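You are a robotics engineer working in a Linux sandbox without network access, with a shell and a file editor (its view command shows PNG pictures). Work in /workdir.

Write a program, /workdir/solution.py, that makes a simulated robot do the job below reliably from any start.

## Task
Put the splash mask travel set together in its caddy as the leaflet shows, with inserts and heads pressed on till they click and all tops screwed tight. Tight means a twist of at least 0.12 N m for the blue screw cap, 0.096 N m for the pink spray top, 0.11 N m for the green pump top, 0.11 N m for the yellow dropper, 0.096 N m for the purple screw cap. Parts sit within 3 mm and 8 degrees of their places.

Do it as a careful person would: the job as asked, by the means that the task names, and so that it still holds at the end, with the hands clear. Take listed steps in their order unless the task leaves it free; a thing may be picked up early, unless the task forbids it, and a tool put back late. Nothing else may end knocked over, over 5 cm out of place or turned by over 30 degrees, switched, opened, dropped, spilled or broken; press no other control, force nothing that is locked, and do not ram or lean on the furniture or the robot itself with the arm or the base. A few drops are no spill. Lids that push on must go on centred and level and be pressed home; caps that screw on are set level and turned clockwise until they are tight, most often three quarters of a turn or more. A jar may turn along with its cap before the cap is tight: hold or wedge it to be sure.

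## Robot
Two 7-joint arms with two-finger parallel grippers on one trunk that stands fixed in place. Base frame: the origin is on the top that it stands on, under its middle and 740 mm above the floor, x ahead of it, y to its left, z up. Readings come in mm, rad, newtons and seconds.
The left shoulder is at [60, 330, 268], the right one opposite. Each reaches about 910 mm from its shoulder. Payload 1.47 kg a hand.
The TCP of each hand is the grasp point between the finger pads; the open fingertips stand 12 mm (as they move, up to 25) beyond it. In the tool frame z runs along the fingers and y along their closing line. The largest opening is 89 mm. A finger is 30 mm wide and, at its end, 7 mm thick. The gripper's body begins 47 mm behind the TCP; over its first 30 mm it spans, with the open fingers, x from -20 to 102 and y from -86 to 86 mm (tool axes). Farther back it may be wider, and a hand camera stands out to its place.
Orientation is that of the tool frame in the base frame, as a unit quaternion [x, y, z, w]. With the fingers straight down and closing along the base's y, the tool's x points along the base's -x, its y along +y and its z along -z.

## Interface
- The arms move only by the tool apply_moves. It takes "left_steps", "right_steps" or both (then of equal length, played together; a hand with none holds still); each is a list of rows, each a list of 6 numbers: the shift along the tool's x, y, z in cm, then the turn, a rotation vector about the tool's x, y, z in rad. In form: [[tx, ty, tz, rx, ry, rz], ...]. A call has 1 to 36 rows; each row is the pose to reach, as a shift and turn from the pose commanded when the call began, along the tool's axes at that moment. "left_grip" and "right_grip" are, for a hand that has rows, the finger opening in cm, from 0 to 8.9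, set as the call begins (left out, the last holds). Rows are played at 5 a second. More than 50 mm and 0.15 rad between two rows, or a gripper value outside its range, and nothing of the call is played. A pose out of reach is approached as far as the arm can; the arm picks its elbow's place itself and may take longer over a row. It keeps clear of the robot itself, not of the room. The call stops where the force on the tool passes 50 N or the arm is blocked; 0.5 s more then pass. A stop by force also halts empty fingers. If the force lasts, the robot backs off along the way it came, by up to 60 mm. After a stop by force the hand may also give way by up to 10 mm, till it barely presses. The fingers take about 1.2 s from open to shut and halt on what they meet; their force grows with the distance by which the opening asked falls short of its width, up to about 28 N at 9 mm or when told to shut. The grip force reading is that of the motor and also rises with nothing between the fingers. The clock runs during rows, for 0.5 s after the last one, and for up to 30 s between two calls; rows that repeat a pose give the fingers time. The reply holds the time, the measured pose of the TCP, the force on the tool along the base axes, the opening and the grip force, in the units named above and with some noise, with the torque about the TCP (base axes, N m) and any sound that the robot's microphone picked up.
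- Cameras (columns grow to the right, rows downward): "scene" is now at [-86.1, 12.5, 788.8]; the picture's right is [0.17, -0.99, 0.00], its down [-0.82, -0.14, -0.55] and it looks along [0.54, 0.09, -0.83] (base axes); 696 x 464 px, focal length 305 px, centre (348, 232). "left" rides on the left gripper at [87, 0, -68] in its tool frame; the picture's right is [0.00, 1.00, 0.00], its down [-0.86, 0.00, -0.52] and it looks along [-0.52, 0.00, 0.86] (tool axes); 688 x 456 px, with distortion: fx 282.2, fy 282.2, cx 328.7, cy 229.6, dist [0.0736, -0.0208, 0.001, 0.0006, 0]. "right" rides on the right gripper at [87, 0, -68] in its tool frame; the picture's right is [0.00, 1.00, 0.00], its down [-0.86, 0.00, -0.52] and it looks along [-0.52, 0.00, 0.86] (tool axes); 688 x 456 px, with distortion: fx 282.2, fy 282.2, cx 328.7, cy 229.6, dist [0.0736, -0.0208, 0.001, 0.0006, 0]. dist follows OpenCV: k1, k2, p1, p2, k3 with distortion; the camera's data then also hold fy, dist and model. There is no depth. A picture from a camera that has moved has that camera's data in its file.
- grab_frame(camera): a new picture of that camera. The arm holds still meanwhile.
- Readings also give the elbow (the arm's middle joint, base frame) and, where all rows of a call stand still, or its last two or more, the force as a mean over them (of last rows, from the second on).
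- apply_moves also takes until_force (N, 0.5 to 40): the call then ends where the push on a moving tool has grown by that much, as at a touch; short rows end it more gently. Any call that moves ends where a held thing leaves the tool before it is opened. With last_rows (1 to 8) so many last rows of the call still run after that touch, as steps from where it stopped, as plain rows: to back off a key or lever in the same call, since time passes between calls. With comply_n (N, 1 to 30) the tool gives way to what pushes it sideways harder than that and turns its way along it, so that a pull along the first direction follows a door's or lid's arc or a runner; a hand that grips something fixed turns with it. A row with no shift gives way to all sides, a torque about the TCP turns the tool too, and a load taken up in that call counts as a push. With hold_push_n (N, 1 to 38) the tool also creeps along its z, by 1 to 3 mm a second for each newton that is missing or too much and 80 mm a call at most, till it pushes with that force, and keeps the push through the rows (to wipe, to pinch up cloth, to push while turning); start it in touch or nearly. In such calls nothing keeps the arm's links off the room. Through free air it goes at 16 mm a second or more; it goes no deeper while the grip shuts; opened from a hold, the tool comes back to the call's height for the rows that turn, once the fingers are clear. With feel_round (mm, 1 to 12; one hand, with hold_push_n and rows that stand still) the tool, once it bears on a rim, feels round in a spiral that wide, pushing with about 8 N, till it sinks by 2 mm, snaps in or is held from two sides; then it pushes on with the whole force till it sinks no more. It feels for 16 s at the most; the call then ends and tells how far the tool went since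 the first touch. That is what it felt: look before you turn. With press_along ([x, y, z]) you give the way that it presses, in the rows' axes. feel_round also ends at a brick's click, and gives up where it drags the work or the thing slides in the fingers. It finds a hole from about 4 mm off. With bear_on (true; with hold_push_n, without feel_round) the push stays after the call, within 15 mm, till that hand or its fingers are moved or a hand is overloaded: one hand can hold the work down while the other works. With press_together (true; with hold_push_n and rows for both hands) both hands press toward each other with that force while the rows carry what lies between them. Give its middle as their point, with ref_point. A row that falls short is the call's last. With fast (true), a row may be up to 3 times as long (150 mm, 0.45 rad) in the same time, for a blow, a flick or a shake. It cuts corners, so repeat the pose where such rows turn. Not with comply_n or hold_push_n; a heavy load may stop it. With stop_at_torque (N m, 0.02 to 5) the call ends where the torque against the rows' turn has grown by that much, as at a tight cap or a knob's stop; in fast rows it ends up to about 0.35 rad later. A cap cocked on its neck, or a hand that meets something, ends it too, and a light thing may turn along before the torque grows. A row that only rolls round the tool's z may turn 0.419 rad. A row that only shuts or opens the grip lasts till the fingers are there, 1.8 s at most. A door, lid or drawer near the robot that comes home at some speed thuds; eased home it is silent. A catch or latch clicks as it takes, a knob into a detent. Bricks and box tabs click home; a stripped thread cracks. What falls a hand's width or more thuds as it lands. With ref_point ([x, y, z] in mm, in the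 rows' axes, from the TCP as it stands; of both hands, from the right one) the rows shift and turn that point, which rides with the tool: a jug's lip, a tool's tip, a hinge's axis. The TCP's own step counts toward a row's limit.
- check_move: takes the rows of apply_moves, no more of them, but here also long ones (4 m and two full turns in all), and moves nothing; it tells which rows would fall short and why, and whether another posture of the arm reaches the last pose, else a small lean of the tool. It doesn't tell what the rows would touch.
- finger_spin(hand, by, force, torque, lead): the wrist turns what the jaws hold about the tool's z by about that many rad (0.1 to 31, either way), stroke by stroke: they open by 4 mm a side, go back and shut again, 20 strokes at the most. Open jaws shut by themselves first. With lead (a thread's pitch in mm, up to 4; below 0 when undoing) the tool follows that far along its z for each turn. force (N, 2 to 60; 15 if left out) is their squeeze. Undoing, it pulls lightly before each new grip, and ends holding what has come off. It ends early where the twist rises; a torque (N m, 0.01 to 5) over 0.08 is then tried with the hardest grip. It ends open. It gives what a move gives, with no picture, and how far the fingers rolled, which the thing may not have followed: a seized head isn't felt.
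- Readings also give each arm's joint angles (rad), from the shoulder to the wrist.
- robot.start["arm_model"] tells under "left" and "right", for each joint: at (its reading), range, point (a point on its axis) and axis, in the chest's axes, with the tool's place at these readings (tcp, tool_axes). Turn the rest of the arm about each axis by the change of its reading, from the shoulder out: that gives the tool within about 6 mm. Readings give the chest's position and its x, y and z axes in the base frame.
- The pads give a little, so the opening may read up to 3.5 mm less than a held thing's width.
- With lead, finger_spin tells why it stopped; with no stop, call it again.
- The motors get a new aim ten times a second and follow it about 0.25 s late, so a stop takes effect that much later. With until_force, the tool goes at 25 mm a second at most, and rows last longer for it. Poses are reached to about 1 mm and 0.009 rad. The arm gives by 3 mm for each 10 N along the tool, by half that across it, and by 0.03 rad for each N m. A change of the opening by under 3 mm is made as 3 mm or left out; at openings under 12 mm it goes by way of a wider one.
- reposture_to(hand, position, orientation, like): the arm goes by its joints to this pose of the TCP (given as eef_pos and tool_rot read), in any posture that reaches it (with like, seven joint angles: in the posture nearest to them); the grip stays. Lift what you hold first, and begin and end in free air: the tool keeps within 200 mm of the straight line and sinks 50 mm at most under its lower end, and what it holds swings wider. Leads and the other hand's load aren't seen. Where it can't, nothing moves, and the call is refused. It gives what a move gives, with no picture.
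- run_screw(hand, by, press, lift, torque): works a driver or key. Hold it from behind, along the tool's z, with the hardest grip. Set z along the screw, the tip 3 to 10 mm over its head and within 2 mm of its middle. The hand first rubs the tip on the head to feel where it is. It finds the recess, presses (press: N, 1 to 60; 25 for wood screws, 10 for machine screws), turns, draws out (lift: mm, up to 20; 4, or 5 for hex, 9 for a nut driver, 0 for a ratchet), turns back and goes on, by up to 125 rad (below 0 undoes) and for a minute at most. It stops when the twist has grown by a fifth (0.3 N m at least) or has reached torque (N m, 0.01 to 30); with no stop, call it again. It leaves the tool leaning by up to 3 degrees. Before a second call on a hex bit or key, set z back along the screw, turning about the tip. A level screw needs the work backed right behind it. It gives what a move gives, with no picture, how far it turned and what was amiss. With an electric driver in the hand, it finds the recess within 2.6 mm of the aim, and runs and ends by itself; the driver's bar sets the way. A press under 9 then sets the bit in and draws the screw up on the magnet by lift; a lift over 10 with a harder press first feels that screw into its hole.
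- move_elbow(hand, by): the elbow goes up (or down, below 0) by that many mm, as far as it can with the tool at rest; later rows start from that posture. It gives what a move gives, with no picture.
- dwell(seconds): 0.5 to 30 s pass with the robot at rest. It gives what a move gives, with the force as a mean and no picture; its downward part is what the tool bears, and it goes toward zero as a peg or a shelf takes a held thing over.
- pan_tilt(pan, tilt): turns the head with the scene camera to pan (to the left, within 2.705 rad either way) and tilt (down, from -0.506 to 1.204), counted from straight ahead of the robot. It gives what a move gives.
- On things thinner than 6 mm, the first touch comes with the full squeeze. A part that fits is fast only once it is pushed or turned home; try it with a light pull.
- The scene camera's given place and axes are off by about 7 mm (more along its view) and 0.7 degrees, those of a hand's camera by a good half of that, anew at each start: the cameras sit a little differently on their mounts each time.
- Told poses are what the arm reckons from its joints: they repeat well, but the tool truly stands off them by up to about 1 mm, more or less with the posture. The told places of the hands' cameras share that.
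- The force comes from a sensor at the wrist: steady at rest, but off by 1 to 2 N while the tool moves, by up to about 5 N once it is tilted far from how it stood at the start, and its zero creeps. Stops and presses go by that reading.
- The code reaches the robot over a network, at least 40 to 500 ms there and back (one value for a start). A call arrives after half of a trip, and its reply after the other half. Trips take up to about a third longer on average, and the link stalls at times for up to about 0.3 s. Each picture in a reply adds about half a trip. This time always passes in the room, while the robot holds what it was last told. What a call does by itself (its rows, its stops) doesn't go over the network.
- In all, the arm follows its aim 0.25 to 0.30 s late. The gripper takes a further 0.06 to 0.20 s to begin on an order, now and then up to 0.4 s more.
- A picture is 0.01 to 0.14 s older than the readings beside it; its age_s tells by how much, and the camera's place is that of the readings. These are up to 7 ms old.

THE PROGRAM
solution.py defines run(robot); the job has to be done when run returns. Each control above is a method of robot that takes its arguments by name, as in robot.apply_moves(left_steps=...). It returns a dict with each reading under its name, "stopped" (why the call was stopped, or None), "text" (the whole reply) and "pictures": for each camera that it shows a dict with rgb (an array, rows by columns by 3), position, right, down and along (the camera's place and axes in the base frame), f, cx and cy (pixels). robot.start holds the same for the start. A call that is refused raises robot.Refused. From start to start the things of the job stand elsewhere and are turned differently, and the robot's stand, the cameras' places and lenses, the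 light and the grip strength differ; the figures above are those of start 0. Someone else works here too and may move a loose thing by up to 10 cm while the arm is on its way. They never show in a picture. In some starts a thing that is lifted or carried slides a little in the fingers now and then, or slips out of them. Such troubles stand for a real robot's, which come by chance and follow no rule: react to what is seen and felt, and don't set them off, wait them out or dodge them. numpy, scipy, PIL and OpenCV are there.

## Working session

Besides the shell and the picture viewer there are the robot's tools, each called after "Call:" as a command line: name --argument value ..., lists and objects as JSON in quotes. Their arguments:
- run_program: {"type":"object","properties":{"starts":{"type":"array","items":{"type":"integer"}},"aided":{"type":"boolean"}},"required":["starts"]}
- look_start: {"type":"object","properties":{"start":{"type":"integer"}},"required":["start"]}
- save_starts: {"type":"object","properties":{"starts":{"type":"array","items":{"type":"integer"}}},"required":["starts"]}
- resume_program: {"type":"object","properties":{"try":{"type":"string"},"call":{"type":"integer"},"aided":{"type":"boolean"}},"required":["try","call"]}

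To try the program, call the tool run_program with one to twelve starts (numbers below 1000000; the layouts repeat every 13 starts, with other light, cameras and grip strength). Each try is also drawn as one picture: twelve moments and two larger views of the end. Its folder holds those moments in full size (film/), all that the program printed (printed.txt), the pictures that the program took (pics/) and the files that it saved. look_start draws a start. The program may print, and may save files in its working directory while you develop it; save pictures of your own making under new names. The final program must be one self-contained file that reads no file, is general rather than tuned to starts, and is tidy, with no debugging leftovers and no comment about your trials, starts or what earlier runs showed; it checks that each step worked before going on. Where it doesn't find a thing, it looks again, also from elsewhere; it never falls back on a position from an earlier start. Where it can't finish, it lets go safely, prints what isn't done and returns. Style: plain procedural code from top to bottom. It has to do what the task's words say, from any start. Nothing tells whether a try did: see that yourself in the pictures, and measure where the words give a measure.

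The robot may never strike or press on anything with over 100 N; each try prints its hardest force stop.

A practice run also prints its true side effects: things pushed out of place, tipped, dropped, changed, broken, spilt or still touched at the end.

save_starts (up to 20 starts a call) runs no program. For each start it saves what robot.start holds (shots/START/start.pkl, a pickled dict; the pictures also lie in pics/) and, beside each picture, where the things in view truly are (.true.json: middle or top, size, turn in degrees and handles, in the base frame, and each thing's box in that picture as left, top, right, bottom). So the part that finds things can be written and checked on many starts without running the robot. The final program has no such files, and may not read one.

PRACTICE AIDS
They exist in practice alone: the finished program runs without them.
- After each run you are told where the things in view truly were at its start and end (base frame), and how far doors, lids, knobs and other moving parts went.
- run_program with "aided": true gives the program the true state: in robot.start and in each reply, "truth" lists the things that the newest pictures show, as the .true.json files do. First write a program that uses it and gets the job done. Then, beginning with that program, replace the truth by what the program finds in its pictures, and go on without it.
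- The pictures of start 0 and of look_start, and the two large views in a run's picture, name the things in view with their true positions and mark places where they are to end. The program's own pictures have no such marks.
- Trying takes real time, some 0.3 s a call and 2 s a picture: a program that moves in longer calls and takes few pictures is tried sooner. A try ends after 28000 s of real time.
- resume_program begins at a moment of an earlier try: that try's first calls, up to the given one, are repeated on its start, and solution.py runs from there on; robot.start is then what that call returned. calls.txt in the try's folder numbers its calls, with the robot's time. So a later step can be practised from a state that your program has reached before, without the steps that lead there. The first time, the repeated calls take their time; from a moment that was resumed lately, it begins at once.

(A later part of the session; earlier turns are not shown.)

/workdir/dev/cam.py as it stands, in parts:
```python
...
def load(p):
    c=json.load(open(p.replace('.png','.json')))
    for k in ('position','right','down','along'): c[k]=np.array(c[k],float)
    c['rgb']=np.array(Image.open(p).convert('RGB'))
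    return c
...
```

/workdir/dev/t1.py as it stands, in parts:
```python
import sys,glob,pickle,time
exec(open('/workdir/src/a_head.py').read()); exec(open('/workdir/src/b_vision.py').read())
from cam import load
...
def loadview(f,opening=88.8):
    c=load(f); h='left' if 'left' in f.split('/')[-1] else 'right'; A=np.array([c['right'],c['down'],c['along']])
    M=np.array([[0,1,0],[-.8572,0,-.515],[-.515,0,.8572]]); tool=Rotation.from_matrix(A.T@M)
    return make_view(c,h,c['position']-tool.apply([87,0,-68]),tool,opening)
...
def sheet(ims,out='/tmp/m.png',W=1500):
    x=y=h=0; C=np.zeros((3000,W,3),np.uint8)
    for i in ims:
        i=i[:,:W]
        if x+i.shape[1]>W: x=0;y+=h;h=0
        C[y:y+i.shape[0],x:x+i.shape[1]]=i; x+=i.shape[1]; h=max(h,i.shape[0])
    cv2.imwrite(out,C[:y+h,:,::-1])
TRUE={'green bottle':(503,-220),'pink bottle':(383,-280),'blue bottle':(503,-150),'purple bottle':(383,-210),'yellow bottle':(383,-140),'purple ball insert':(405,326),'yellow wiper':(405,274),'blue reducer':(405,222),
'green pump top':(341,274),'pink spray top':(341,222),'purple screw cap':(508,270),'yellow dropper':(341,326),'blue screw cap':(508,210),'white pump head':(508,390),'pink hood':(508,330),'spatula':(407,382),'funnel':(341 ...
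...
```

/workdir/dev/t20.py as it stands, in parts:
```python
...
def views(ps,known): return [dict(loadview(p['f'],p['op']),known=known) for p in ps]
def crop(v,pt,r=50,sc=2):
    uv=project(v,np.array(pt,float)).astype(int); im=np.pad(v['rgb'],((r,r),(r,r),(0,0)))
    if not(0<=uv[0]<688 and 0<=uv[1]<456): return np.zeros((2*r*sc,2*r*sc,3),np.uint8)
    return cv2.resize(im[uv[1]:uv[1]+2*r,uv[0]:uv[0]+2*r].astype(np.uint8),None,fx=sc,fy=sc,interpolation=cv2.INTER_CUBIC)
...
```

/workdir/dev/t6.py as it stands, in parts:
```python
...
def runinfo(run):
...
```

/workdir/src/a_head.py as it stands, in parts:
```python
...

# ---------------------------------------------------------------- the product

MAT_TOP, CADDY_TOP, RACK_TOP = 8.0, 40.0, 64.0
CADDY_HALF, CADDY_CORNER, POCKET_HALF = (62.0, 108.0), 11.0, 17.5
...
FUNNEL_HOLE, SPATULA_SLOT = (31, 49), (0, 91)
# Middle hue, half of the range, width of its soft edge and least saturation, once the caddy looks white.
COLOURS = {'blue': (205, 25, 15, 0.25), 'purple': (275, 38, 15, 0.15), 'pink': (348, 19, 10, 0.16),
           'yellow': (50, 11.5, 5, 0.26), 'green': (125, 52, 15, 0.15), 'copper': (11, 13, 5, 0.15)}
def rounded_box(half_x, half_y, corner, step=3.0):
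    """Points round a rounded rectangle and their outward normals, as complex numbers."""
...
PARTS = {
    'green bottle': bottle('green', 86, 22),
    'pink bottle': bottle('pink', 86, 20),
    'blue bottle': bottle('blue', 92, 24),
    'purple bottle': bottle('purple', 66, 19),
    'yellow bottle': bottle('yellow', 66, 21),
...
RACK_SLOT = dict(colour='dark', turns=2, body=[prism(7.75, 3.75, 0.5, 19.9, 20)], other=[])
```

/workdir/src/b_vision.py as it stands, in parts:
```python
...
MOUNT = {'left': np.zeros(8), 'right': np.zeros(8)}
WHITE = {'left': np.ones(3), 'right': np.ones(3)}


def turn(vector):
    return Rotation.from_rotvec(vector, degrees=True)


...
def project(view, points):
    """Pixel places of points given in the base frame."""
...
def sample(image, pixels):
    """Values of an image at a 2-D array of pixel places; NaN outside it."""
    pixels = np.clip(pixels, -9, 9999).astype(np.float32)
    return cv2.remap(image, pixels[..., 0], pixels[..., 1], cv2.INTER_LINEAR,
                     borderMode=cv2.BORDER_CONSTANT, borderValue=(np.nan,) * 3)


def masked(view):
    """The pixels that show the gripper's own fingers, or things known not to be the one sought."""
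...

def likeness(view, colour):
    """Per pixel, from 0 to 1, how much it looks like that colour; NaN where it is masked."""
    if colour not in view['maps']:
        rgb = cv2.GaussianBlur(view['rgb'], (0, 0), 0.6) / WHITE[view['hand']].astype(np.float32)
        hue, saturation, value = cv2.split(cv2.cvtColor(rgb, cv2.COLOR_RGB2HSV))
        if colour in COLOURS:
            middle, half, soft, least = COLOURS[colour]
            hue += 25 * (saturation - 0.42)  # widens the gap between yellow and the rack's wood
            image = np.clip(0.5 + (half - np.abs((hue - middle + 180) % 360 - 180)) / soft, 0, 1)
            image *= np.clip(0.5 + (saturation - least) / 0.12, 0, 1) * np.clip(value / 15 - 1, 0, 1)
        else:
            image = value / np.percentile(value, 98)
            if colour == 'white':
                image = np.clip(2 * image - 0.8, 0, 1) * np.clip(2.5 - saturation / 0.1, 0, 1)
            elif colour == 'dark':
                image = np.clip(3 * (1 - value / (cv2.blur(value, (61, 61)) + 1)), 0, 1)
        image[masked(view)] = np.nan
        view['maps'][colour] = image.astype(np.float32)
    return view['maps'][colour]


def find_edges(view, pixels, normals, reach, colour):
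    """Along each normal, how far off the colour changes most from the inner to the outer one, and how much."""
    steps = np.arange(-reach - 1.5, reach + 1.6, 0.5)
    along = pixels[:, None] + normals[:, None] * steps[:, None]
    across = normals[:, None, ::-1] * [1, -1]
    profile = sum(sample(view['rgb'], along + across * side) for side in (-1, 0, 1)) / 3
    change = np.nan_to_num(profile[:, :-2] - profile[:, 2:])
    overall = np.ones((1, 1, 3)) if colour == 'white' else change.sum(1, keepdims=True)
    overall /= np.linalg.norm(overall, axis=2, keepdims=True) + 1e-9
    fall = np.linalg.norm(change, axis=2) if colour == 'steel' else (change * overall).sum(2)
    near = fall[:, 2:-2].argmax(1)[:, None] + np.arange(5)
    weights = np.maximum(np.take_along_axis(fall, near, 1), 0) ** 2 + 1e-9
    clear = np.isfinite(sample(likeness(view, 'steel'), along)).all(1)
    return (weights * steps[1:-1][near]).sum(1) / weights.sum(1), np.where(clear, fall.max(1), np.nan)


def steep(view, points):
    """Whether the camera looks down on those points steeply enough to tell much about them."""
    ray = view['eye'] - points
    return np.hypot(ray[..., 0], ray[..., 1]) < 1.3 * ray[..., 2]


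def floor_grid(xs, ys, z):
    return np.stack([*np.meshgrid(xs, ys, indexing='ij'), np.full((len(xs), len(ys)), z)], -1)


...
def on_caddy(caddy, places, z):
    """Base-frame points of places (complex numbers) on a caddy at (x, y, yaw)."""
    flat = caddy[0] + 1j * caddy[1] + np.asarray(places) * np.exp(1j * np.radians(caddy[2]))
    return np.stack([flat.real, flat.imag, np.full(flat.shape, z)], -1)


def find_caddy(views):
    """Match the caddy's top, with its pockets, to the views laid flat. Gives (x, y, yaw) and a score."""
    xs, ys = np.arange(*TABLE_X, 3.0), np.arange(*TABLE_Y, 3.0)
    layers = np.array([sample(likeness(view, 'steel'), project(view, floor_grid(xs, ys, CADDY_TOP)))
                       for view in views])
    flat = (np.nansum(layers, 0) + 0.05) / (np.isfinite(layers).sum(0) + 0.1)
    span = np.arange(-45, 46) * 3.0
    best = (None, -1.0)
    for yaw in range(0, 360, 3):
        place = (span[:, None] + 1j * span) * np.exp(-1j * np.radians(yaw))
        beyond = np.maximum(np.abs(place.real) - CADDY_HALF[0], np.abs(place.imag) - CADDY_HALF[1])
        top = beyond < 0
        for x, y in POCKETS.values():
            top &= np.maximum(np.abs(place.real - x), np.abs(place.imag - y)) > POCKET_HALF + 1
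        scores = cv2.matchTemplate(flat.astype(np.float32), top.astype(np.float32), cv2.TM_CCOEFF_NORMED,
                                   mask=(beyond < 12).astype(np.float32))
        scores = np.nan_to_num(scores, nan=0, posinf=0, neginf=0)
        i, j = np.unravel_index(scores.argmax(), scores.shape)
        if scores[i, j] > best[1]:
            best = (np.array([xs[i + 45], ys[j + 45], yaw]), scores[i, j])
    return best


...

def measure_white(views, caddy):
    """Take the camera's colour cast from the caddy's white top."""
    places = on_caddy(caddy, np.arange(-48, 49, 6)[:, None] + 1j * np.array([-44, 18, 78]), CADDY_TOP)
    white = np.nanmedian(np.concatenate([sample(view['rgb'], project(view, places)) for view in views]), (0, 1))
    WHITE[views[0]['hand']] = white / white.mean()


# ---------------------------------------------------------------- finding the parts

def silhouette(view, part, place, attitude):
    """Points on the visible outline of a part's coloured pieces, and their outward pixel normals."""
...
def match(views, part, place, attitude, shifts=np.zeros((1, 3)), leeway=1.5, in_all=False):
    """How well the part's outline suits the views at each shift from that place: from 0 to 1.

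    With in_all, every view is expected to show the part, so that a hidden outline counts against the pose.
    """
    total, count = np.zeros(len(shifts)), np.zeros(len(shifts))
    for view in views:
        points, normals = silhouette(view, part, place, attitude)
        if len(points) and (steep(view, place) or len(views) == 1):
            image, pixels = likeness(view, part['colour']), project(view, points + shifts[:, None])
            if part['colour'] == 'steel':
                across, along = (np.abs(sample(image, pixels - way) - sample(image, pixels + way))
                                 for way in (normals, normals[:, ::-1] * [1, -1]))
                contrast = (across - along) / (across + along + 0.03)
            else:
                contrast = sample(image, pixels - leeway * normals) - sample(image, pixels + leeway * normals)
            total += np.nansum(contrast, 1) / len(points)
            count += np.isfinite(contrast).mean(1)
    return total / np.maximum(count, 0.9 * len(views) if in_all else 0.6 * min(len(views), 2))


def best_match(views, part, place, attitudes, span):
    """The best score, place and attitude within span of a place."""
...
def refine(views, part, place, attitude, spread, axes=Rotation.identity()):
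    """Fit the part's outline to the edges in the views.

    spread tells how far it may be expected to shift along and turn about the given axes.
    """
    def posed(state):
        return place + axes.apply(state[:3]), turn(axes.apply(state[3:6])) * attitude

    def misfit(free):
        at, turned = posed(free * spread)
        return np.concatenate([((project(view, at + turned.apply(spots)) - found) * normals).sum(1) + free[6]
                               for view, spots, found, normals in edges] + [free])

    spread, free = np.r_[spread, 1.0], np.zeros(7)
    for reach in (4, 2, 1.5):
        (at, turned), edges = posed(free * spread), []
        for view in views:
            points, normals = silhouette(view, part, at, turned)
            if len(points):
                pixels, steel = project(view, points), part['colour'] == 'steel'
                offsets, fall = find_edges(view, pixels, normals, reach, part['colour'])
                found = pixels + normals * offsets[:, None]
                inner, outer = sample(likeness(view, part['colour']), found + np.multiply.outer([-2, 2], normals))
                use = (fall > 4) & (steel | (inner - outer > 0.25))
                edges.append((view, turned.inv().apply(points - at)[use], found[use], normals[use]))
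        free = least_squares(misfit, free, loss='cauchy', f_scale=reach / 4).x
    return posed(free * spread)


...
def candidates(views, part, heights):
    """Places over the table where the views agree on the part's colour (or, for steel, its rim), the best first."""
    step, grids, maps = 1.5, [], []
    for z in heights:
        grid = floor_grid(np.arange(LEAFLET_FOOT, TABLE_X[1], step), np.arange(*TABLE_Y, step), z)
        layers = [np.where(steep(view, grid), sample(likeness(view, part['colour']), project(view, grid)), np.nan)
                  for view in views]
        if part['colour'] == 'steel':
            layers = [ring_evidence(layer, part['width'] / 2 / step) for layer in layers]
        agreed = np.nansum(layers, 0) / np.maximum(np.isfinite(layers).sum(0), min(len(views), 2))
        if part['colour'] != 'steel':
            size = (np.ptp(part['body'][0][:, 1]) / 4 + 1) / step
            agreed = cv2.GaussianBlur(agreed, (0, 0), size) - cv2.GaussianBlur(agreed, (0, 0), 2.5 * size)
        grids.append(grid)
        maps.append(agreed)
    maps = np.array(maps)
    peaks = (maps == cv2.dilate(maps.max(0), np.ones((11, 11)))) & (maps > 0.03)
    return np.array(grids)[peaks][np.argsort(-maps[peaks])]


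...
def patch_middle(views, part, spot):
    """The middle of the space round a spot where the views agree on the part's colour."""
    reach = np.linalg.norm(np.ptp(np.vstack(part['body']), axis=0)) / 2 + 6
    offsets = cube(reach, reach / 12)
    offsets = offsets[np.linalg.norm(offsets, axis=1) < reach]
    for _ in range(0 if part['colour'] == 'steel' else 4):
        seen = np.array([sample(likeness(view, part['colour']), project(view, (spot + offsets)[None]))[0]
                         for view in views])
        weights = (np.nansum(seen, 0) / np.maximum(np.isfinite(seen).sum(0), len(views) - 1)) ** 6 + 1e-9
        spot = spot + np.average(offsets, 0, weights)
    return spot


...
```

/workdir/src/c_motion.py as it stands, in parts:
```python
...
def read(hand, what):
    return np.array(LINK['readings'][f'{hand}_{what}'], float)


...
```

```bash
cd /workdir && cat dev/t6.py | head -30; python3 - <<'E'
import cv2,glob,numpy as np
ims=[]
for r in ('020_start43','020_start49','020_start44','019_start39'):
    f=sorted(glob.glob(f'/workdir/runs/{r}/pics/*_left.png'))[2]; ims.append(cv2.imread(f))
cv2.imwrite('/tmp/m.png',np.vstack([np.hstack(ims[:2]),np.hstack(ims[2:])]))
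E
```

```text
from t1 import *
import re
def runinfo(run):
    L=open(f'/workdir/runs/{run}/log.txt').read().split('\n'); F=sorted(glob.glob(f'/workdir/runs/{run}/pics/*.png'),key=lambda f:int(f.split('/')[-1].split('_')[0]))[3:]
    pics=[];cur=None;op={'l':88.8,'r':88.8};cal={};k=0
    for l in L:
        if l.startswith('====='): cur=l[6:]
        m=re.match(r'\d+ [\d.]+ \w+ (\w) .* op ([\d.]+)',l)
        if m: op[m[1]]=float(m[2])
        m=re.match(r"(\d+) PIC .*'(left|right)'",l)
        if m: pics.append(dict(n=int(m[1]),h=m[2],op=op[m[2][0]],name=cur,f=F[k])); k+=1
    for h in MOUNT:
        MOUNT[h]=np.zeros(8); V=[loadview(p['f']) for p in pics if p['name'] is None and p['h']==h]
        c0=[443,-60 if int(run.split('start')[1])%13 in (1,7,9) else 40,0]
        V=[v for v in V if steep(v,np.r_[c0[:2],40])]
        cal[h],_=fit_caddy(V,np.array(c0,float),True); measure_white(V,cal[h])
    return pics,cal
if __name__=='__main__':
  for run in sys.argv[1:]:
    pics,cal=runinfo(run); print(run,cal); ims=[]
    for p in pics:
        if p['name'] and abs(p['op']-PARTS[p['name']]['width'])<2:
            v=loadview(p['f'],p['op']); part=PARTS[p['name']]; h=p['h']
            c,q=fit_caddy([v],cal[h],False)
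            tcp_over=part['grip']+fingertip(part['width']); place=v['tcp']+v['tool'].apply([0,0,tcp_over])
            att=v['tool']*turn([0,180,0])*turn([0,0,180])
            a,t=refine([v],part,place,att,[3,3,0,0,0,5 if part['turns'] else 0],v['tool'])
            a2,t2=refine([v],part,place,att,[3,3,5,0,0,0],v['tool'])
            ims.append(draw(v,part,a,t,sc=2,pad=8))
            B=part['colour']+' bottle'; s=''
```

View /tmp/m.png

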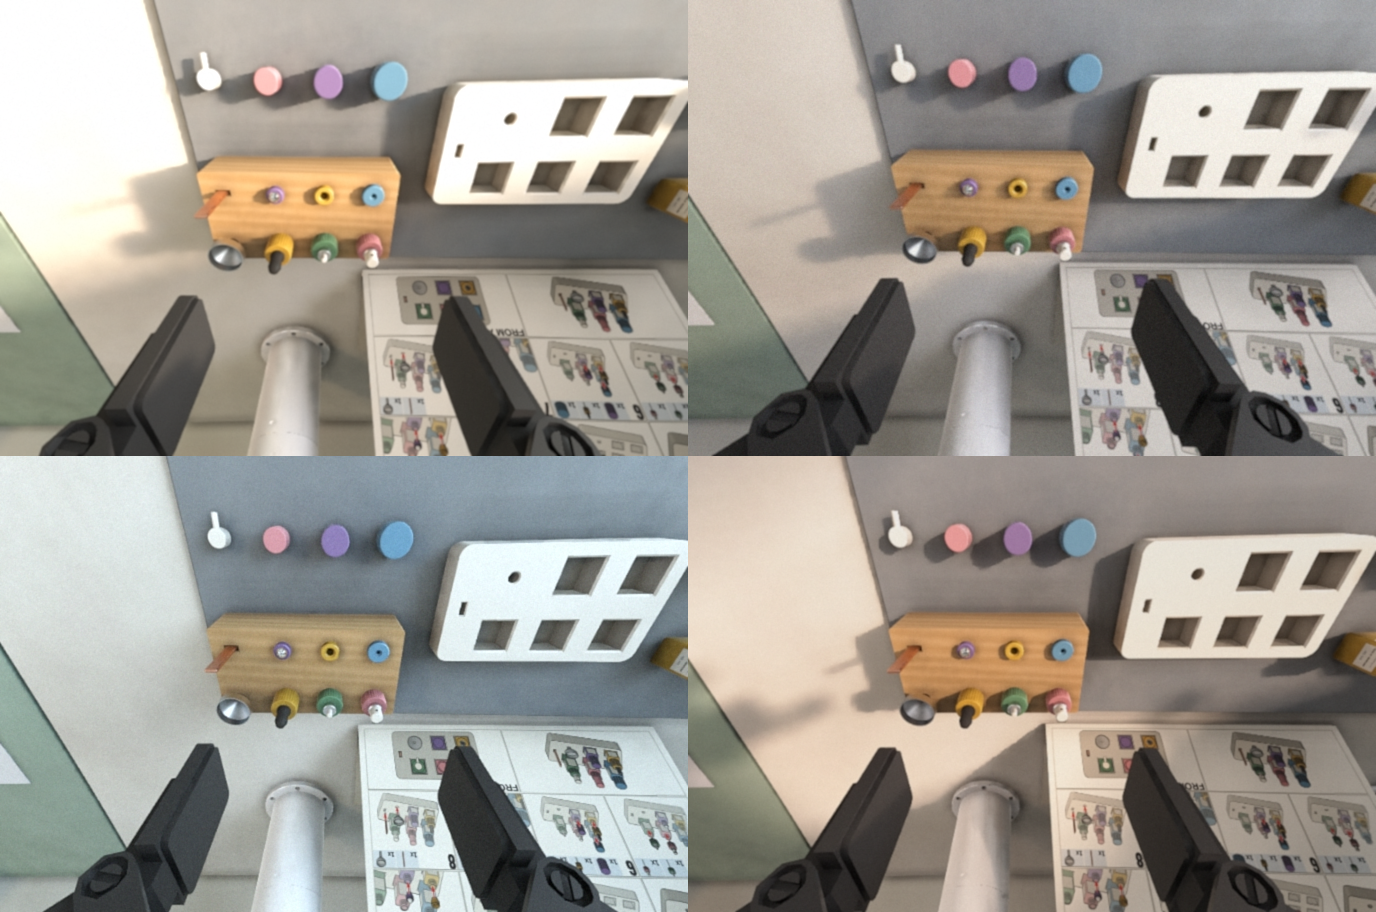

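```bash
cd /workdir/dev && sed -i 's/fit_caddy(V,np.array(c0,float),True)/fit_caddy(V,np.array(c0,float))/' t6.py && cat > t25.py <<'E'
# builds surv.pkl: per run the picture list and the calibration
from t6 import *
from multiprocessing import Pool
import os
def f(run):
    try:
        pics,cal=runinfo(run); return run,dict(pics=pics,cal=cal,mount={h:MOUNT[h].copy() for h in MOUNT})
    except Exception as e: return run,None
if __name__=='__main__':
    S=pickle.load(open('surv.pkl','rb')) if os.path.exists('surv.pkl') else {}
    runs=[r for r in sorted(os.listdir('/workdir/runs')) if int(r[:3]) in (13,14) or int(r[:3])>=18 if r not in S]
    with Pool(6) as p: S.update({k:v for k,v in p.map(f,runs) if v})
    pickle.dump(S,open('surv.pkl','wb')); print(len(S))
E
nproc; python3 t25.py; cat > t26.py <<'E'
from t6 import *
S=pickle.load(open('surv.pkl','rb'))
for run,s in S.items():
    MOUNT.update(s['mount']); out=run[-2:]
    for h in MOUNT:
        V=[loadview(p['f']) for p in s['pics'] if p['name'] is None and p['h']==h]; c=s['cal'][h]; V=[v for v in V if steep(v,np.r_[c[:2],40])]
        pl=on_caddy(c,np.arange(-48,49,6)[:,None]+1j*np.array([-44,18,78]),CADDY_TOP)
        w=np.concatenate([sample(v['rgb'],project(v,pl)) for v in V]).reshape(-1,3); w=w[np.isfinite(w).all(1)]
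        rim,nn=rounded_box(*CADDY_HALF,CADDY_CORNER); pl=on_caddy(c,(rim+nn*35)[None],MAT_TOP)
        m=np.concatenate([sample(v['rgb'],project(v,pl)) for v in V]).reshape(-1,3); m=np.nanmedian(m,0); W=np.median(w,0)
        out+=' | W%4d %s clip%3d%% mat%4d %s'%(W.max(),(W/W[1])[::2],100*(w.max(1)>250).mean(),m[1],(m/m[1]/(W/W[1]))[::2])
    print(out)
E
python3 t26.py
```

```text
2
38
13 | W 237 [1.04 0.89] clip 20% mat 117 [1.03 0.99] | W 254 [1.04 0.89] clip 75% mat 124 [1.02 1.01]
14 | W 246 [1.05 0.92] clip 40% mat 130 [0.99 1.02] | W 244 [1.01 0.95] clip 29% mat 139 [1.01 1.  ]
15 | W 216 [1. 1.] clip  4% mat 106 [0.95 1.06] | W 221 [1.05 0.96] clip  1% mat  99 [0.95 1.07]
16 | W 188 [1. 1.] clip  0% mat  92 [0.96 1.05] | W 225 [1.04 0.96] clip  0% mat 102 [0.96 1.06]
17 | W 251 [1.05 0.93] clip 61% mat 135 [0.96 1.05] | W 254 [1. 1.] clip100% mat 197 [1.03 0.96]
18 | W 217 [1.09 0.93] clip  0% mat  88 [0.96 1.05] | W 217 [1.   0.98] clip  1% mat  97 [0.96 1.06]
19 | W 254 [1. 1.] clip100% mat 137 [1.   0.98] | W 237 [1.04 0.94] clip  9% mat 110 [0.96 1.04]
20 | W 209 [1.02 0.96] clip  0% mat  94 [0.95 1.05] | W 231 [1.01 0.98] clip 30% mat 115 [0.95 1.06]
21 | W 248 [1.04 0.92] clip 41% mat 118 [0.97 1.01] | W 254 [1.   0.95] clip 97% mat 133 [1.03 0.98]
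22 | W 246 [1.04 0.96] clip 39% mat 120 [0.95 1.06] | W 227 [1.06 0.94] clip 25% mat 114 [0.95 1.06]
23 | W 215 [1.04 0.91] clip  0% mat 101 [0.96 1.04] | W 251 [1.03 0.94] clip 54% mat 120 [0.96 1.05]
24 | W 228 [1.05 0.95] clip 20% mat  92 [0.98 1.05] | W 237 [1.02 0.97] clip 26% mat 100 [0.99 1.05]
25 | W 204 [1.02 0.96] clip  0% mat  96 [0.95 1.06] | W 211 [1.06 0.93] clip  0% mat  96 [0.95 1.06]
27 | W 252 [1.   0.98] clip 53% mat 148 [0.99 1.01] | W 251 [0.96 1.02] clip 59% mat 139 [0.99 1.02]
28 | W 240 [1.05 0.92] clip 24% mat 111 [0.99 1.03] | W 231 [1.01 0.93] clip  8% mat 106 [0.98 1.04]
29 | W 215 [1.02 0.94] clip  6% mat  93 [0.94 1.06] | W 205 [1.05 0.93] clip 15% mat  84 [0.93 1.06]
30 | W 197 [1.02 0.97] clip  0% mat  91 [0.96 1.07] | W 226 [1.05 0.95] clip 12% mat 108 [0.95 1.07]
31 | W 220 [1.02 0.95] clip  0% mat 104 [0.96 1.05] | W 254 [1.   0.97] clip 71% mat 127 [0.97 1.03]
32 | W 228 [1.06 0.96] clip  0% mat 104 [0.95 1.07] | W 198 [1.05 0.97] clip  0% mat  90 [0.94 1.07]
33 | W 208 [1.06 0.92] clip  0% mat  94 [0.97 1.04] | W 218 [0.98 0.96] clip  0% mat 105 [0.97 1.04]
34 | W 254 [1.03 0.91] clip 84% mat 125 [0.98 1.03] | W 235 [1.02 0.94] clip 17% mat 116 [0.96 1.04]
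35 | W 216 [0.97 0.99] clip  0% mat 112 [0.94 1.05] | W 252 [1.03 0.99] clip 55% mat 125 [0.95 1.07]
36 | W 202 [1.   0.92] clip  0% mat 100 [0.96 1.04] | W 203 [1.04 0.91] clip  0% mat  94 [0.97 1.05]
37 | W 231 [1.03 0.91] clip 14% mat 109 [0.96 1.02] | W 253 [1.02 0.91] clip 58% mat 122 [0.98 1.04]
38 | W 242 [1.01 0.98] clip 38% mat 119 [0.95 1.06] | W 213 [1.03 0.96] clip  0% mat  95 [0.95 1.07]
39 | W 232 [1.04 0.94] clip  0% mat 128 [1.05 1.  ] | W 228 [1.05 0.92] clip 19% mat 119 [0.97 1.07]
40 | W 237 [1.03 0.96] clip  4% mat 115 [0.95 1.05] | W 223 [1.01 0.97] clip  0% mat 110 [0.95 1.06]
41 | W 237 [1.01 0.93] clip 16% mat 120 [0.95 1.05] | W 254 [1.   0.95] clip 85% mat 137 [0.99 1.  ]
42 | W 221 [1.   0.95] clip  0% mat 113 [0.99 1.02] | W 254 [1.   0.98] clip 92% mat 140 [1.05 0.97]
43 | W 254 [1.   0.98] clip 87% mat 102 [1.02 0.99] | W 229 [1.01 0.93] clip 12% mat  83 [1.03 1.02]
44 | W 253 [0.96 1.  ] clip 71% mat 133 [0.93 1.07] | W 203 [1.01 0.97] clip  0% mat  99 [0.94 1.06]
45 | W 228 [0.97 0.99] clip 18% mat 119 [0.94 1.06] | W 254 [1.   0.98] clip 80% mat 127 [0.95 1.06]
46 | W 241 [1.   0.92] clip 20% mat  79 [0.98 1.03] | W 243 [1.02 0.93] clip 37% mat  85 [0.98 0.99]
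47 | W 241 [1.06 0.92] clip 17% mat 117 [0.97 1.04] | W 241 [1.   0.94] clip 19% mat 126 [0.96 1.05]
48 | W 211 [1.02 0.99] clip  1% mat  88 [0.95 1.06] | W 224 [1.03 0.99] clip 15% mat  99 [0.96 1.06]
49 | W 227 [1.05 0.96] clip 25% mat 121 [0.95 1.06] | W 221 [1.1  0.96] clip  0% mat  99 [0.96 1.06]
50 | W 214 [0.98 1.01] clip  0% mat 104 [0.94 1.08] | W 210 [1. 1.] clip  0% mat 104 [0.94 1.08]
51 | W 215 [0.98 0.97] clip  0% mat 102 [0.96 1.05] | W 232 [0.95 0.99] clip 19% mat 113 [0.95 1.06]
```

```bash
cd /workdir && python3 - <<'E'
p='src/b_vision.py'; s=open(p).read()
i=s.index('def measure_white'); j=s.index('# ------',i)
s=s[:i]+'''def measure_white(views, caddy):
    """Take the camera's colour cast from the grey mat round the caddy, which no light burns out."""
    rim, outward = rounded_box(*CADDY_HALF, CADDY_CORNER)
    places = on_caddy(caddy, rim + outward * np.array([[25], [35], [45]]), MAT_TOP)
    white = np.nanmedian(np.concatenate([sample(view['rgb'], project(view, places)) for view in views]), (0, 1))
    white /= MAT_COLOUR
    WHITE[views[0]['hand']] = white / white.mean()


'''+s[j:]
open(p,'w').write(s)
p='src/a_head.py'; s=open(p).read()
s=s.replace("# Middle hue, half of the range, width of its soft edge and least saturation, once the caddy looks white.","MAT_COLOUR = np.array([0.955, 1.0, 1.055])\n# Middle hue, half of the range, width of its soft edge and least saturation, in white light.")
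open(p,'w').write(s)
E
cd dev && cat > t27.py <<'E'
# scores of every part at its true place, in the survey views and in the first and close looks
from t6 import *
from multiprocessing import Pool
S=pickle.load(open('surv.pkl','rb'))
def truth(run,n):
    dy=-100*(int(run.split('start')[1])%13 in (1,7,9)); p=PARTS[n]
    return np.r_[np.array(TRUE[n])+[6.75*(n=='white pump head'),dy],p['rest']],turn([0,0,{'spatula':90,'white pump head':-90}.get(n,0)])
def prep(run):
    s=S[run]; MOUNT.update(s['mount']); V=[]
    for h in MOUNT:
        A=[loadview(p['f']) for p in s['pics'] if p['name'] is None and p['h']==h]; c=s['cal'][h]
        measure_white([v for v in A if steep(v,np.r_[c[:2],40])],c); V+=A[:3]
    return V
def f(run):
    V=prep(run); out={}
    for n,p in PARTS.items():
        pl,at=truth(run,n); L=[q for q in S[run]['pics'] if q['name']==n][:2]
        sc=[best_match(V,p,pl,[at],3)[0]]
        if int(run[:3])>=18 and len(L)==2:
            for q,sh in zip(L,(p,RACK_SLOT if n=='spatula' else p)): sc.append(best_match([loadview(q['f'],q['op'])],sh,pl,[at],3)[0])
        out[n]=sc
    return run,out
if __name__=='__main__':
    with Pool(2) as P: R=P.map(f,list(S))
    for n in PARTS:
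        print('%-19s'%n,' | '.join(' '.join('%.2f@%s'%x for x in v[:3])+' med %.2f'%v[len(v)//2][0] for k in range(3) for v in [sorted((o[n][k],r[-2:]) for r,o in R if len(o[n])>k)]))
E
time python3 t27.py
```

```text
green bottle        0.56@17 0.57@30 0.57@15 med 0.68 | 0.48@34 0.51@48 0.51@31 med 0.66 | 0.64@47 0.65@37 0.69@46 med 0.75
pink bottle         0.24@13 0.28@17 0.33@42 med 0.61 | 0.51@29 0.53@28 0.57@34 med 0.72 | 0.40@49 0.44@42 0.45@46 med 0.70
blue bottle         0.46@36 0.49@30 0.50@31 med 0.61 | 0.45@48 0.47@36 0.49@31 med 0.62 | 0.54@33 0.61@51 0.64@31 med 0.74
purple bottle       0.51@24 0.53@36 0.54@51 med 0.62 | 0.61@34 0.62@32 0.63@40 med 0.75 | 0.66@36 0.69@49 0.70@43 med 0.82
yellow bottle       0.49@17 0.53@45 0.56@22 med 0.63 | 0.67@30 0.67@34 0.70@32 med 0.79 | 0.00@39 0.54@47 0.57@45 med 0.78
purple ball insert  0.56@43 0.59@40 0.60@22 med 0.76 | 0.54@44 0.61@42 0.61@32 med 0.86 | 0.51@44 0.51@34 0.53@28 med 0.71
yellow wiper        0.56@43 0.58@13 0.66@21 med 0.80 | 0.48@39 0.48@46 0.51@49 med 0.55 | 0.61@48 0.65@49 0.66@33 med 0.81
blue reducer        0.55@43 0.58@22 0.59@34 med 0.73 | 0.56@35 0.62@44 0.64@32 med 0.75 | 0.42@43 0.43@49 0.45@28 med 0.58
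green pump top      0.62@40 0.63@22 0.68@49 med 0.80 | 0.47@44 0.59@46 0.62@43 med 0.69 | 0.49@34 0.50@49 0.52@45 med 0.72
pink spray top      0.69@33 0.69@14 0.71@40 med 0.83 | 0.51@35 0.54@31 0.54@38 med 0.67 | 0.68@47 0.70@31 0.74@48 med 0.82
purple screw cap    0.57@49 0.59@42 0.60@43 med 0.69 | 0.47@49 0.48@47 0.49@41 med 0.53 | 0.54@42 0.61@38 0.61@44 med 0.68
yellow dropper      0.69@46 0.71@13 0.73@39 med 0.82 | 0.49@39 0.49@38 0.53@48 med 0.61 | 0.63@46 0.64@28 0.68@43 med 0.76
blue screw cap      0.48@21 0.49@33 0.49@16 med 0.72 | 0.42@36 0.44@29 0.47@33 med 0.57 | 0.00@32 0.00@40 0.55@36 med 0.68
white pump head     0.33@13 0.48@21 0.54@19 med 0.65 | 0.51@34 0.54@48 0.55@47 med 0.67 | 0.01@51 0.01@41 0.35@34 med 0.49
pink hood           0.03@21 0.35@19 0.36@13 med 0.81 | 0.68@32 0.69@44 0.70@49 med 0.82 | 0.45@33 0.55@51 0.59@41 med 0.74
spatula             0.41@14 0.50@46 0.52@21 med 0.63 | 0.09@43 0.36@31 0.39@47 med 0.59 | 0.32@32 0.34@50 0.35@45 med 0.47
funnel              0.52@20 0.54@18 0.56@27 med 0.60 | 0.49@37 0.51@51 0.52@39 med 0.61 | 0.50@41 0.60@38 0.63@50 med 0.71
real	0m18.367s
user	0m30.859s
sys	0m3.866s
```

```bash
cd /workdir/dev && cat > t28.py <<'E'
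from t27 import *
from t20 import crop
ims=[]
for key,n in (('13','pink bottle'),('17','pink bottle'),('42','pink bottle'),('19','pink hood'),('13','pink hood'),('13','white pump head'),('14','spatula'),('43','purple ball insert')):
    run=[r for r in S if r.endswith('start'+key)][0]; V=prep(run); pl,at=truth(run,n); p=PARTS[n]; c=pl+[0,0,p['body'][0][:,2].max()*.7]
    V=[v for v in V if steep(v,pl)]; V.sort(key=lambda v:np.linalg.norm(v['eye'][:2]-c[:2])); print(key,n,WHITE[V[0]['hand']],[round(best_match([v],p,pl,[at],3)[0],2) for v in V])
    for v in V[:2]:
        ims.append(crop(v,c,45,2)); L=np.nan_to_num(likeness(v,p['colour']),nan=.3)*255; ims.append(crop(dict(v,rgb=np.dstack([L]*3)),c,45,2))
sheet(ims,W=1440)
E
python3 t28.py
```

```text
13 pink bottle [1.12 1.01 0.87] [np.float64(0.33), np.float64(0.17), np.float64(0.28), np.float64(0.27)]
17 pink bottle [1.08 1.   0.92] [np.float64(0.38), np.float64(0.16), np.float64(0.35), np.float64(0.5)]
42 pink bottle [1.1 1.  0.9] [np.float64(0.49), np.float64(0.21), np.float64(0.33), np.float64(0.32)]
19 pink hood [1.06 1.01 0.94] [np.float64(0.26), np.float64(0.43), np.float64(0.39), np.float64(0.0)]
13 pink hood [1.13 1.02 0.85] [np.float64(0.19), np.float64(0.63), np.float64(0.26), np.float64(0.0)]
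13 white pump head [1.13 1.02 0.85] [np.float64(0.47), np.float64(0.28), np.float64(0.27)]
14 spatula [1.1  1.01 0.89] [np.float64(0.35), np.float64(0.39), np.float64(0.56)]
43 purple ball insert [1.08 1.01 0.92] [np.float64(0.66), np.float64(0.51), np.float64(0.75)]
```

View /tmp/m.png

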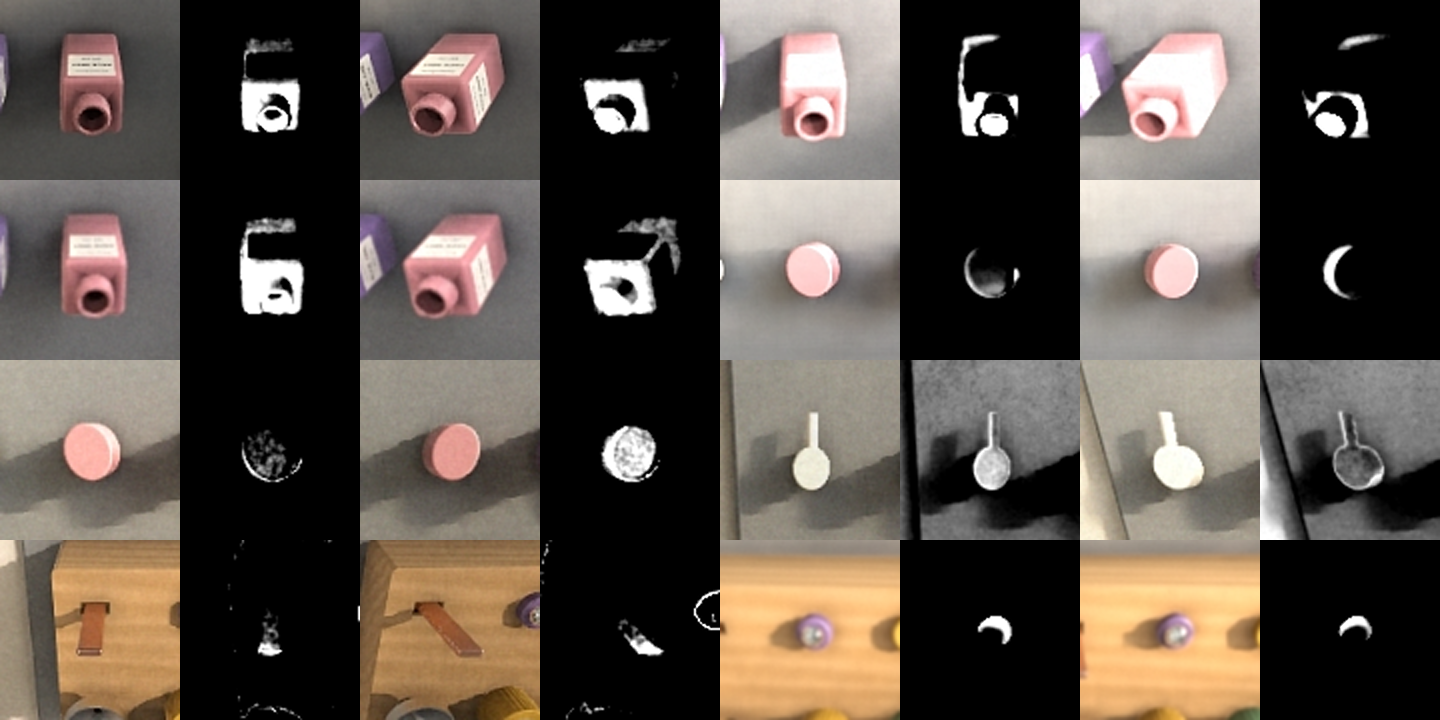

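```bash
cd /workdir && python3 - <<'E'
def sub(path, old, new):
    s=open(path).read(); assert s.count(old)==1, (path, old[:50], s.count(old)); open(path,'w').write(s.replace(old,new))
def between(path, a, b, new):
    s=open(path).read(); i=s.index(a); j=s.index(b,i) if b else len(s); open(path,'w').write(s[:i]+new+s[j:])
V='src/b_vision.py'
sub(V,"WHITE = {'left': np.ones(3), 'right': np.ones(3)}\n","WHITE = {'left': np.ones(3), 'right': np.ones(3)}\nCASTS = np.array([[0.92, 1, 1.09], [1, 1, 1], [1.08, 1, 0.92]])  # how white may differ between shade and sunlight\n")
between(V,'def likeness','def find_edges','''def colour_map(rgb, colour):
    """Per pixel, from 0 to 1, how much it looks like that colour; for steel, its brightness."""
    hue, saturation, value = cv2.split(cv2.cvtColor(rgb.astype(np.float32), cv2.COLOR_RGB2HSV))
    if colour in COLOURS:
        middle, half, soft, least = COLOURS[colour]
        hue += 25 * (saturation - 0.42)  # widens the gap between yellow and the rack's wood
        return (np.clip(0.5 + (half - np.abs((hue - middle + 180) % 360 - 180)) / soft, 0, 1)
                * np.clip(0.5 + (saturation - least) / 0.12, 0, 1) * np.clip(value / 15 - 1, 0, 1))
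    if colour == 'dark':
        return np.clip(3 * (1 - value / (cv2.blur(value, (61, 61)) + 1)), 0, 1)
    brightness = value / np.percentile(value, 98)
    if colour == 'white':
        return np.clip(2 * brightness - 0.8, 0, 1) * np.clip(2.5 - saturation / 0.1, 0, 1)
    return brightness


def likeness(view, colour):
    """The view's map of a colour, with one channel for each cast of the light; NaN where it is masked."""
    if colour not in view['maps']:
        rgb = cv2.GaussianBlur(view['rgb'], (0, 0), 0.6) / WHITE[view['hand']]
        view['maps'][colour] = np.dstack([colour_map(rgb / cast, colour) for cast in CASTS]).astype(np.float32)
        view['maps'][colour][masked(view)] = np.nan
    return view['maps'][colour]


def colour_at(view, colour, points):
    """How much the view shows that colour at a 2-D array of base-frame points."""
    return sample(likeness(view, colour), project(view, points)).mean(-1)


''')
sub(V,"clear = np.isfinite(sample(likeness(view, 'steel'), along)).all(1)","clear = np.isfinite(sample(likeness(view, 'steel'), along)).all((1, 2))")
sub(V,"""    layers = np.array([sample(likeness(view, 'steel'), project(view, floor_grid(xs, ys, CADDY_TOP)))
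                       for view in views])""","""    layers = np.array([colour_at(view, 'steel', floor_grid(xs, ys, CADDY_TOP)) for view in views])""")
sub(V,"""            total += np.nansum(contrast, 1) / len(points)
            count += np.isfinite(contrast).mean(1)""","""            total += np.nansum(contrast, 1).max(-1) / len(points)
            count += np.isfinite(contrast).mean((1, 2))""")
sub(V,"(steel | (inner - outer > 0.25))","(steel | ((inner - outer).max(-1) > 0.25))")
sub(V,"""        layers = [np.where(steep(view, grid), sample(likeness(view, part['colour']), project(view, grid)), np.nan)
                  for view in views]""","""        layers = [np.where(steep(view, grid), colour_at(view, part['colour'], grid), np.nan) for view in views]""")
sub(V,"""        seen = np.array([sample(likeness(view, part['colour']), project(view, (spot + offsets)[None]))[0]
                         for view in views])""","""        seen = np.array([colour_at(view, part['colour'], (spot + offsets)[None])[0] for view in views])""")
E
cd dev && cat > t29.py <<'E'
import t27; from t27 import *
G=t27.match.__globals__
def mw(mode):
    def measure_white(views,c):
        rim,nn=rounded_box(*CADDY_HALF,CADDY_CORNER)
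        g=lambda pl: np.nanmedian(np.concatenate([sample(v['rgb'],project(v,pl)) for v in views]),(0,1))
        m=g(on_caddy(c,rim+nn*np.array([[25],[35],[45]]),MAT_TOP))/MAT_COLOUR; w=g(on_caddy(c,np.arange(-48,49,6)[:,None]+1j*np.array([-44,18,78]),CADDY_TOP))
        WHITE[views[0]['hand']]=mode*m/m.mean()+(1-mode)*w/w.mean()
    return measure_white
for mode,sp in ((0,.08),(1,.08),(.5,.08),(.5,.11),(.5,.05)):
    t27.measure_white=mw(mode); G['CASTS']=np.array([[1-sp,1,1/(1-sp)],[1,1,1],[1+sp,1,1/(1+sp)]])
    with Pool(2) as P: R=P.map(f,list(S))
    print(mode,sp)
    for k in range(3):
        v=sorted((round(o[n][k],2),r[-2:],n) for r,o in R for n in PARTS if len(o[n])>k and not (o[n][k]<.12))
        print('    ',' '.join('%.2f@%s:%s'%(a,b,c.replace(' ','')[:9]) for a,b,c in v[:6]),'p5 %.2f'%v[len(v)//20][0], [(r[-2:],n[:6]) for r,o in R for n in PARTS if len(o[n])>k and o[n][k]<.12])
E
time python3 t29.py
```

```text
0 0.08
     0.36@43:pinkhood 0.46@19:pinkhood 0.47@30:bluebottl 0.48@14:spatula 0.48@17:pinkbottl 0.48@36:bluebottl p5 0.57 []
     0.38@31:spatula 0.38@36:spatula 0.43@47:spatula 0.47@48:bluebottl 0.48@33:bluebottl 0.50@34:greenbott p5 0.55 [('43', 'spatul')]
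     0.33@32:spatula 0.34@50:spatula 0.35@45:spatula 0.37@34:whitepump 0.39@30:spatula 0.39@31:spatula p5 0.47 [('32', 'blue s'), ('39', 'yellow'), ('40', 'blue s'), ('41', 'white '), ('51', 'white ')]
1 0.08
     0.38@43:pinkhood 0.46@36:bluebottl 0.49@14:spatula 0.49@17:pinkbottl 0.49@19:pinkhood 0.49@30:bluebottl p5 0.58 []
     0.36@31:spatula 0.41@36:spatula 0.43@47:spatula 0.47@48:bluebottl 0.48@34:greenbott 0.49@31:bluebottl p5 0.54 [('43', 'spatul')]
     0.33@32:spatula 0.34@50:spatula 0.35@34:whitepump 0.35@45:spatula 0.39@30:spatula 0.39@31:spatula p5 0.48 [('32', 'blue s'), ('39', 'yellow'), ('40', 'blue s'), ('41', 'white '), ('51', 'white ')]
0.5 0.08
     0.41@43:pinkhood 0.44@17:pinkbottl 0.44@19:pinkhood 0.47@14:spatula 0.47@36:bluebottl 0.48@30:bluebottl p5 0.58 []
     0.37@31:spatula 0.40@36:spatula 0.44@47:spatula 0.47@48:bluebottl 0.49@33:bluebottl 0.49@34:greenbott p5 0.54 [('43', 'spatul')]
     0.33@32:spatula 0.34@50:spatula 0.35@45:spatula 0.36@34:whitepump 0.39@30:spatula 0.39@31:spatula p5 0.48 [('32', 'blue s'), ('39', 'yellow'), ('40', 'blue s'), ('41', 'white '), ('51', 'white ')]
0.5 0.11
     0.40@43:pinkhood 0.42@17:bluebottl 0.42@17:pinkbottl 0.44@19:pinkhood 0.46@16:pinkbottl 0.47@36:bluebottl p5 0.57 []
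     0.38@31:spatula 0.40@36:spatula 0.43@47:spatula 0.47@48:bluebottl 0.49@32:bluescrew 0.49@34:greenbott p5 0.53 [('43', 'spatul')]
     0.33@32:spatula 0.34@50:spatula 0.35@45:spatula 0.36@34:whitepump 0.39@30:spatula 0.39@31:spatula p5 0.46 [('32', 'blue s'), ('39', 'yellow'), ('40', 'blue s'), ('41', 'white '), ('51', 'white ')]
0.5 0.05
     0.41@43:pinkhood 0.46@14:spatula 0.49@17:pinkbottl 0.49@36:bluebottl 0.50@30:bluebottl 0.51@18:bluebottl p5 0.58 []
     0.40@31:spatula 0.40@36:spatula 0.42@47:spatula 0.49@33:bluebottl 0.49@34:greenbott 0.49@48:bluebottl p5 0.55 [('43', 'spatul')]
     0.33@32:spatula 0.34@50:spatula 0.35@45:spatula 0.38@34:whitepump 0.39@30:spatula 0.39@31:spatula p5 0.48 [('32', 'blue s'), ('39', 'yellow'), ('40', 'blue s'), ('41', 'white '), ('51', 'white ')]
real	2m53.312s
user	4m49.669s
sys	0m52.962s
```

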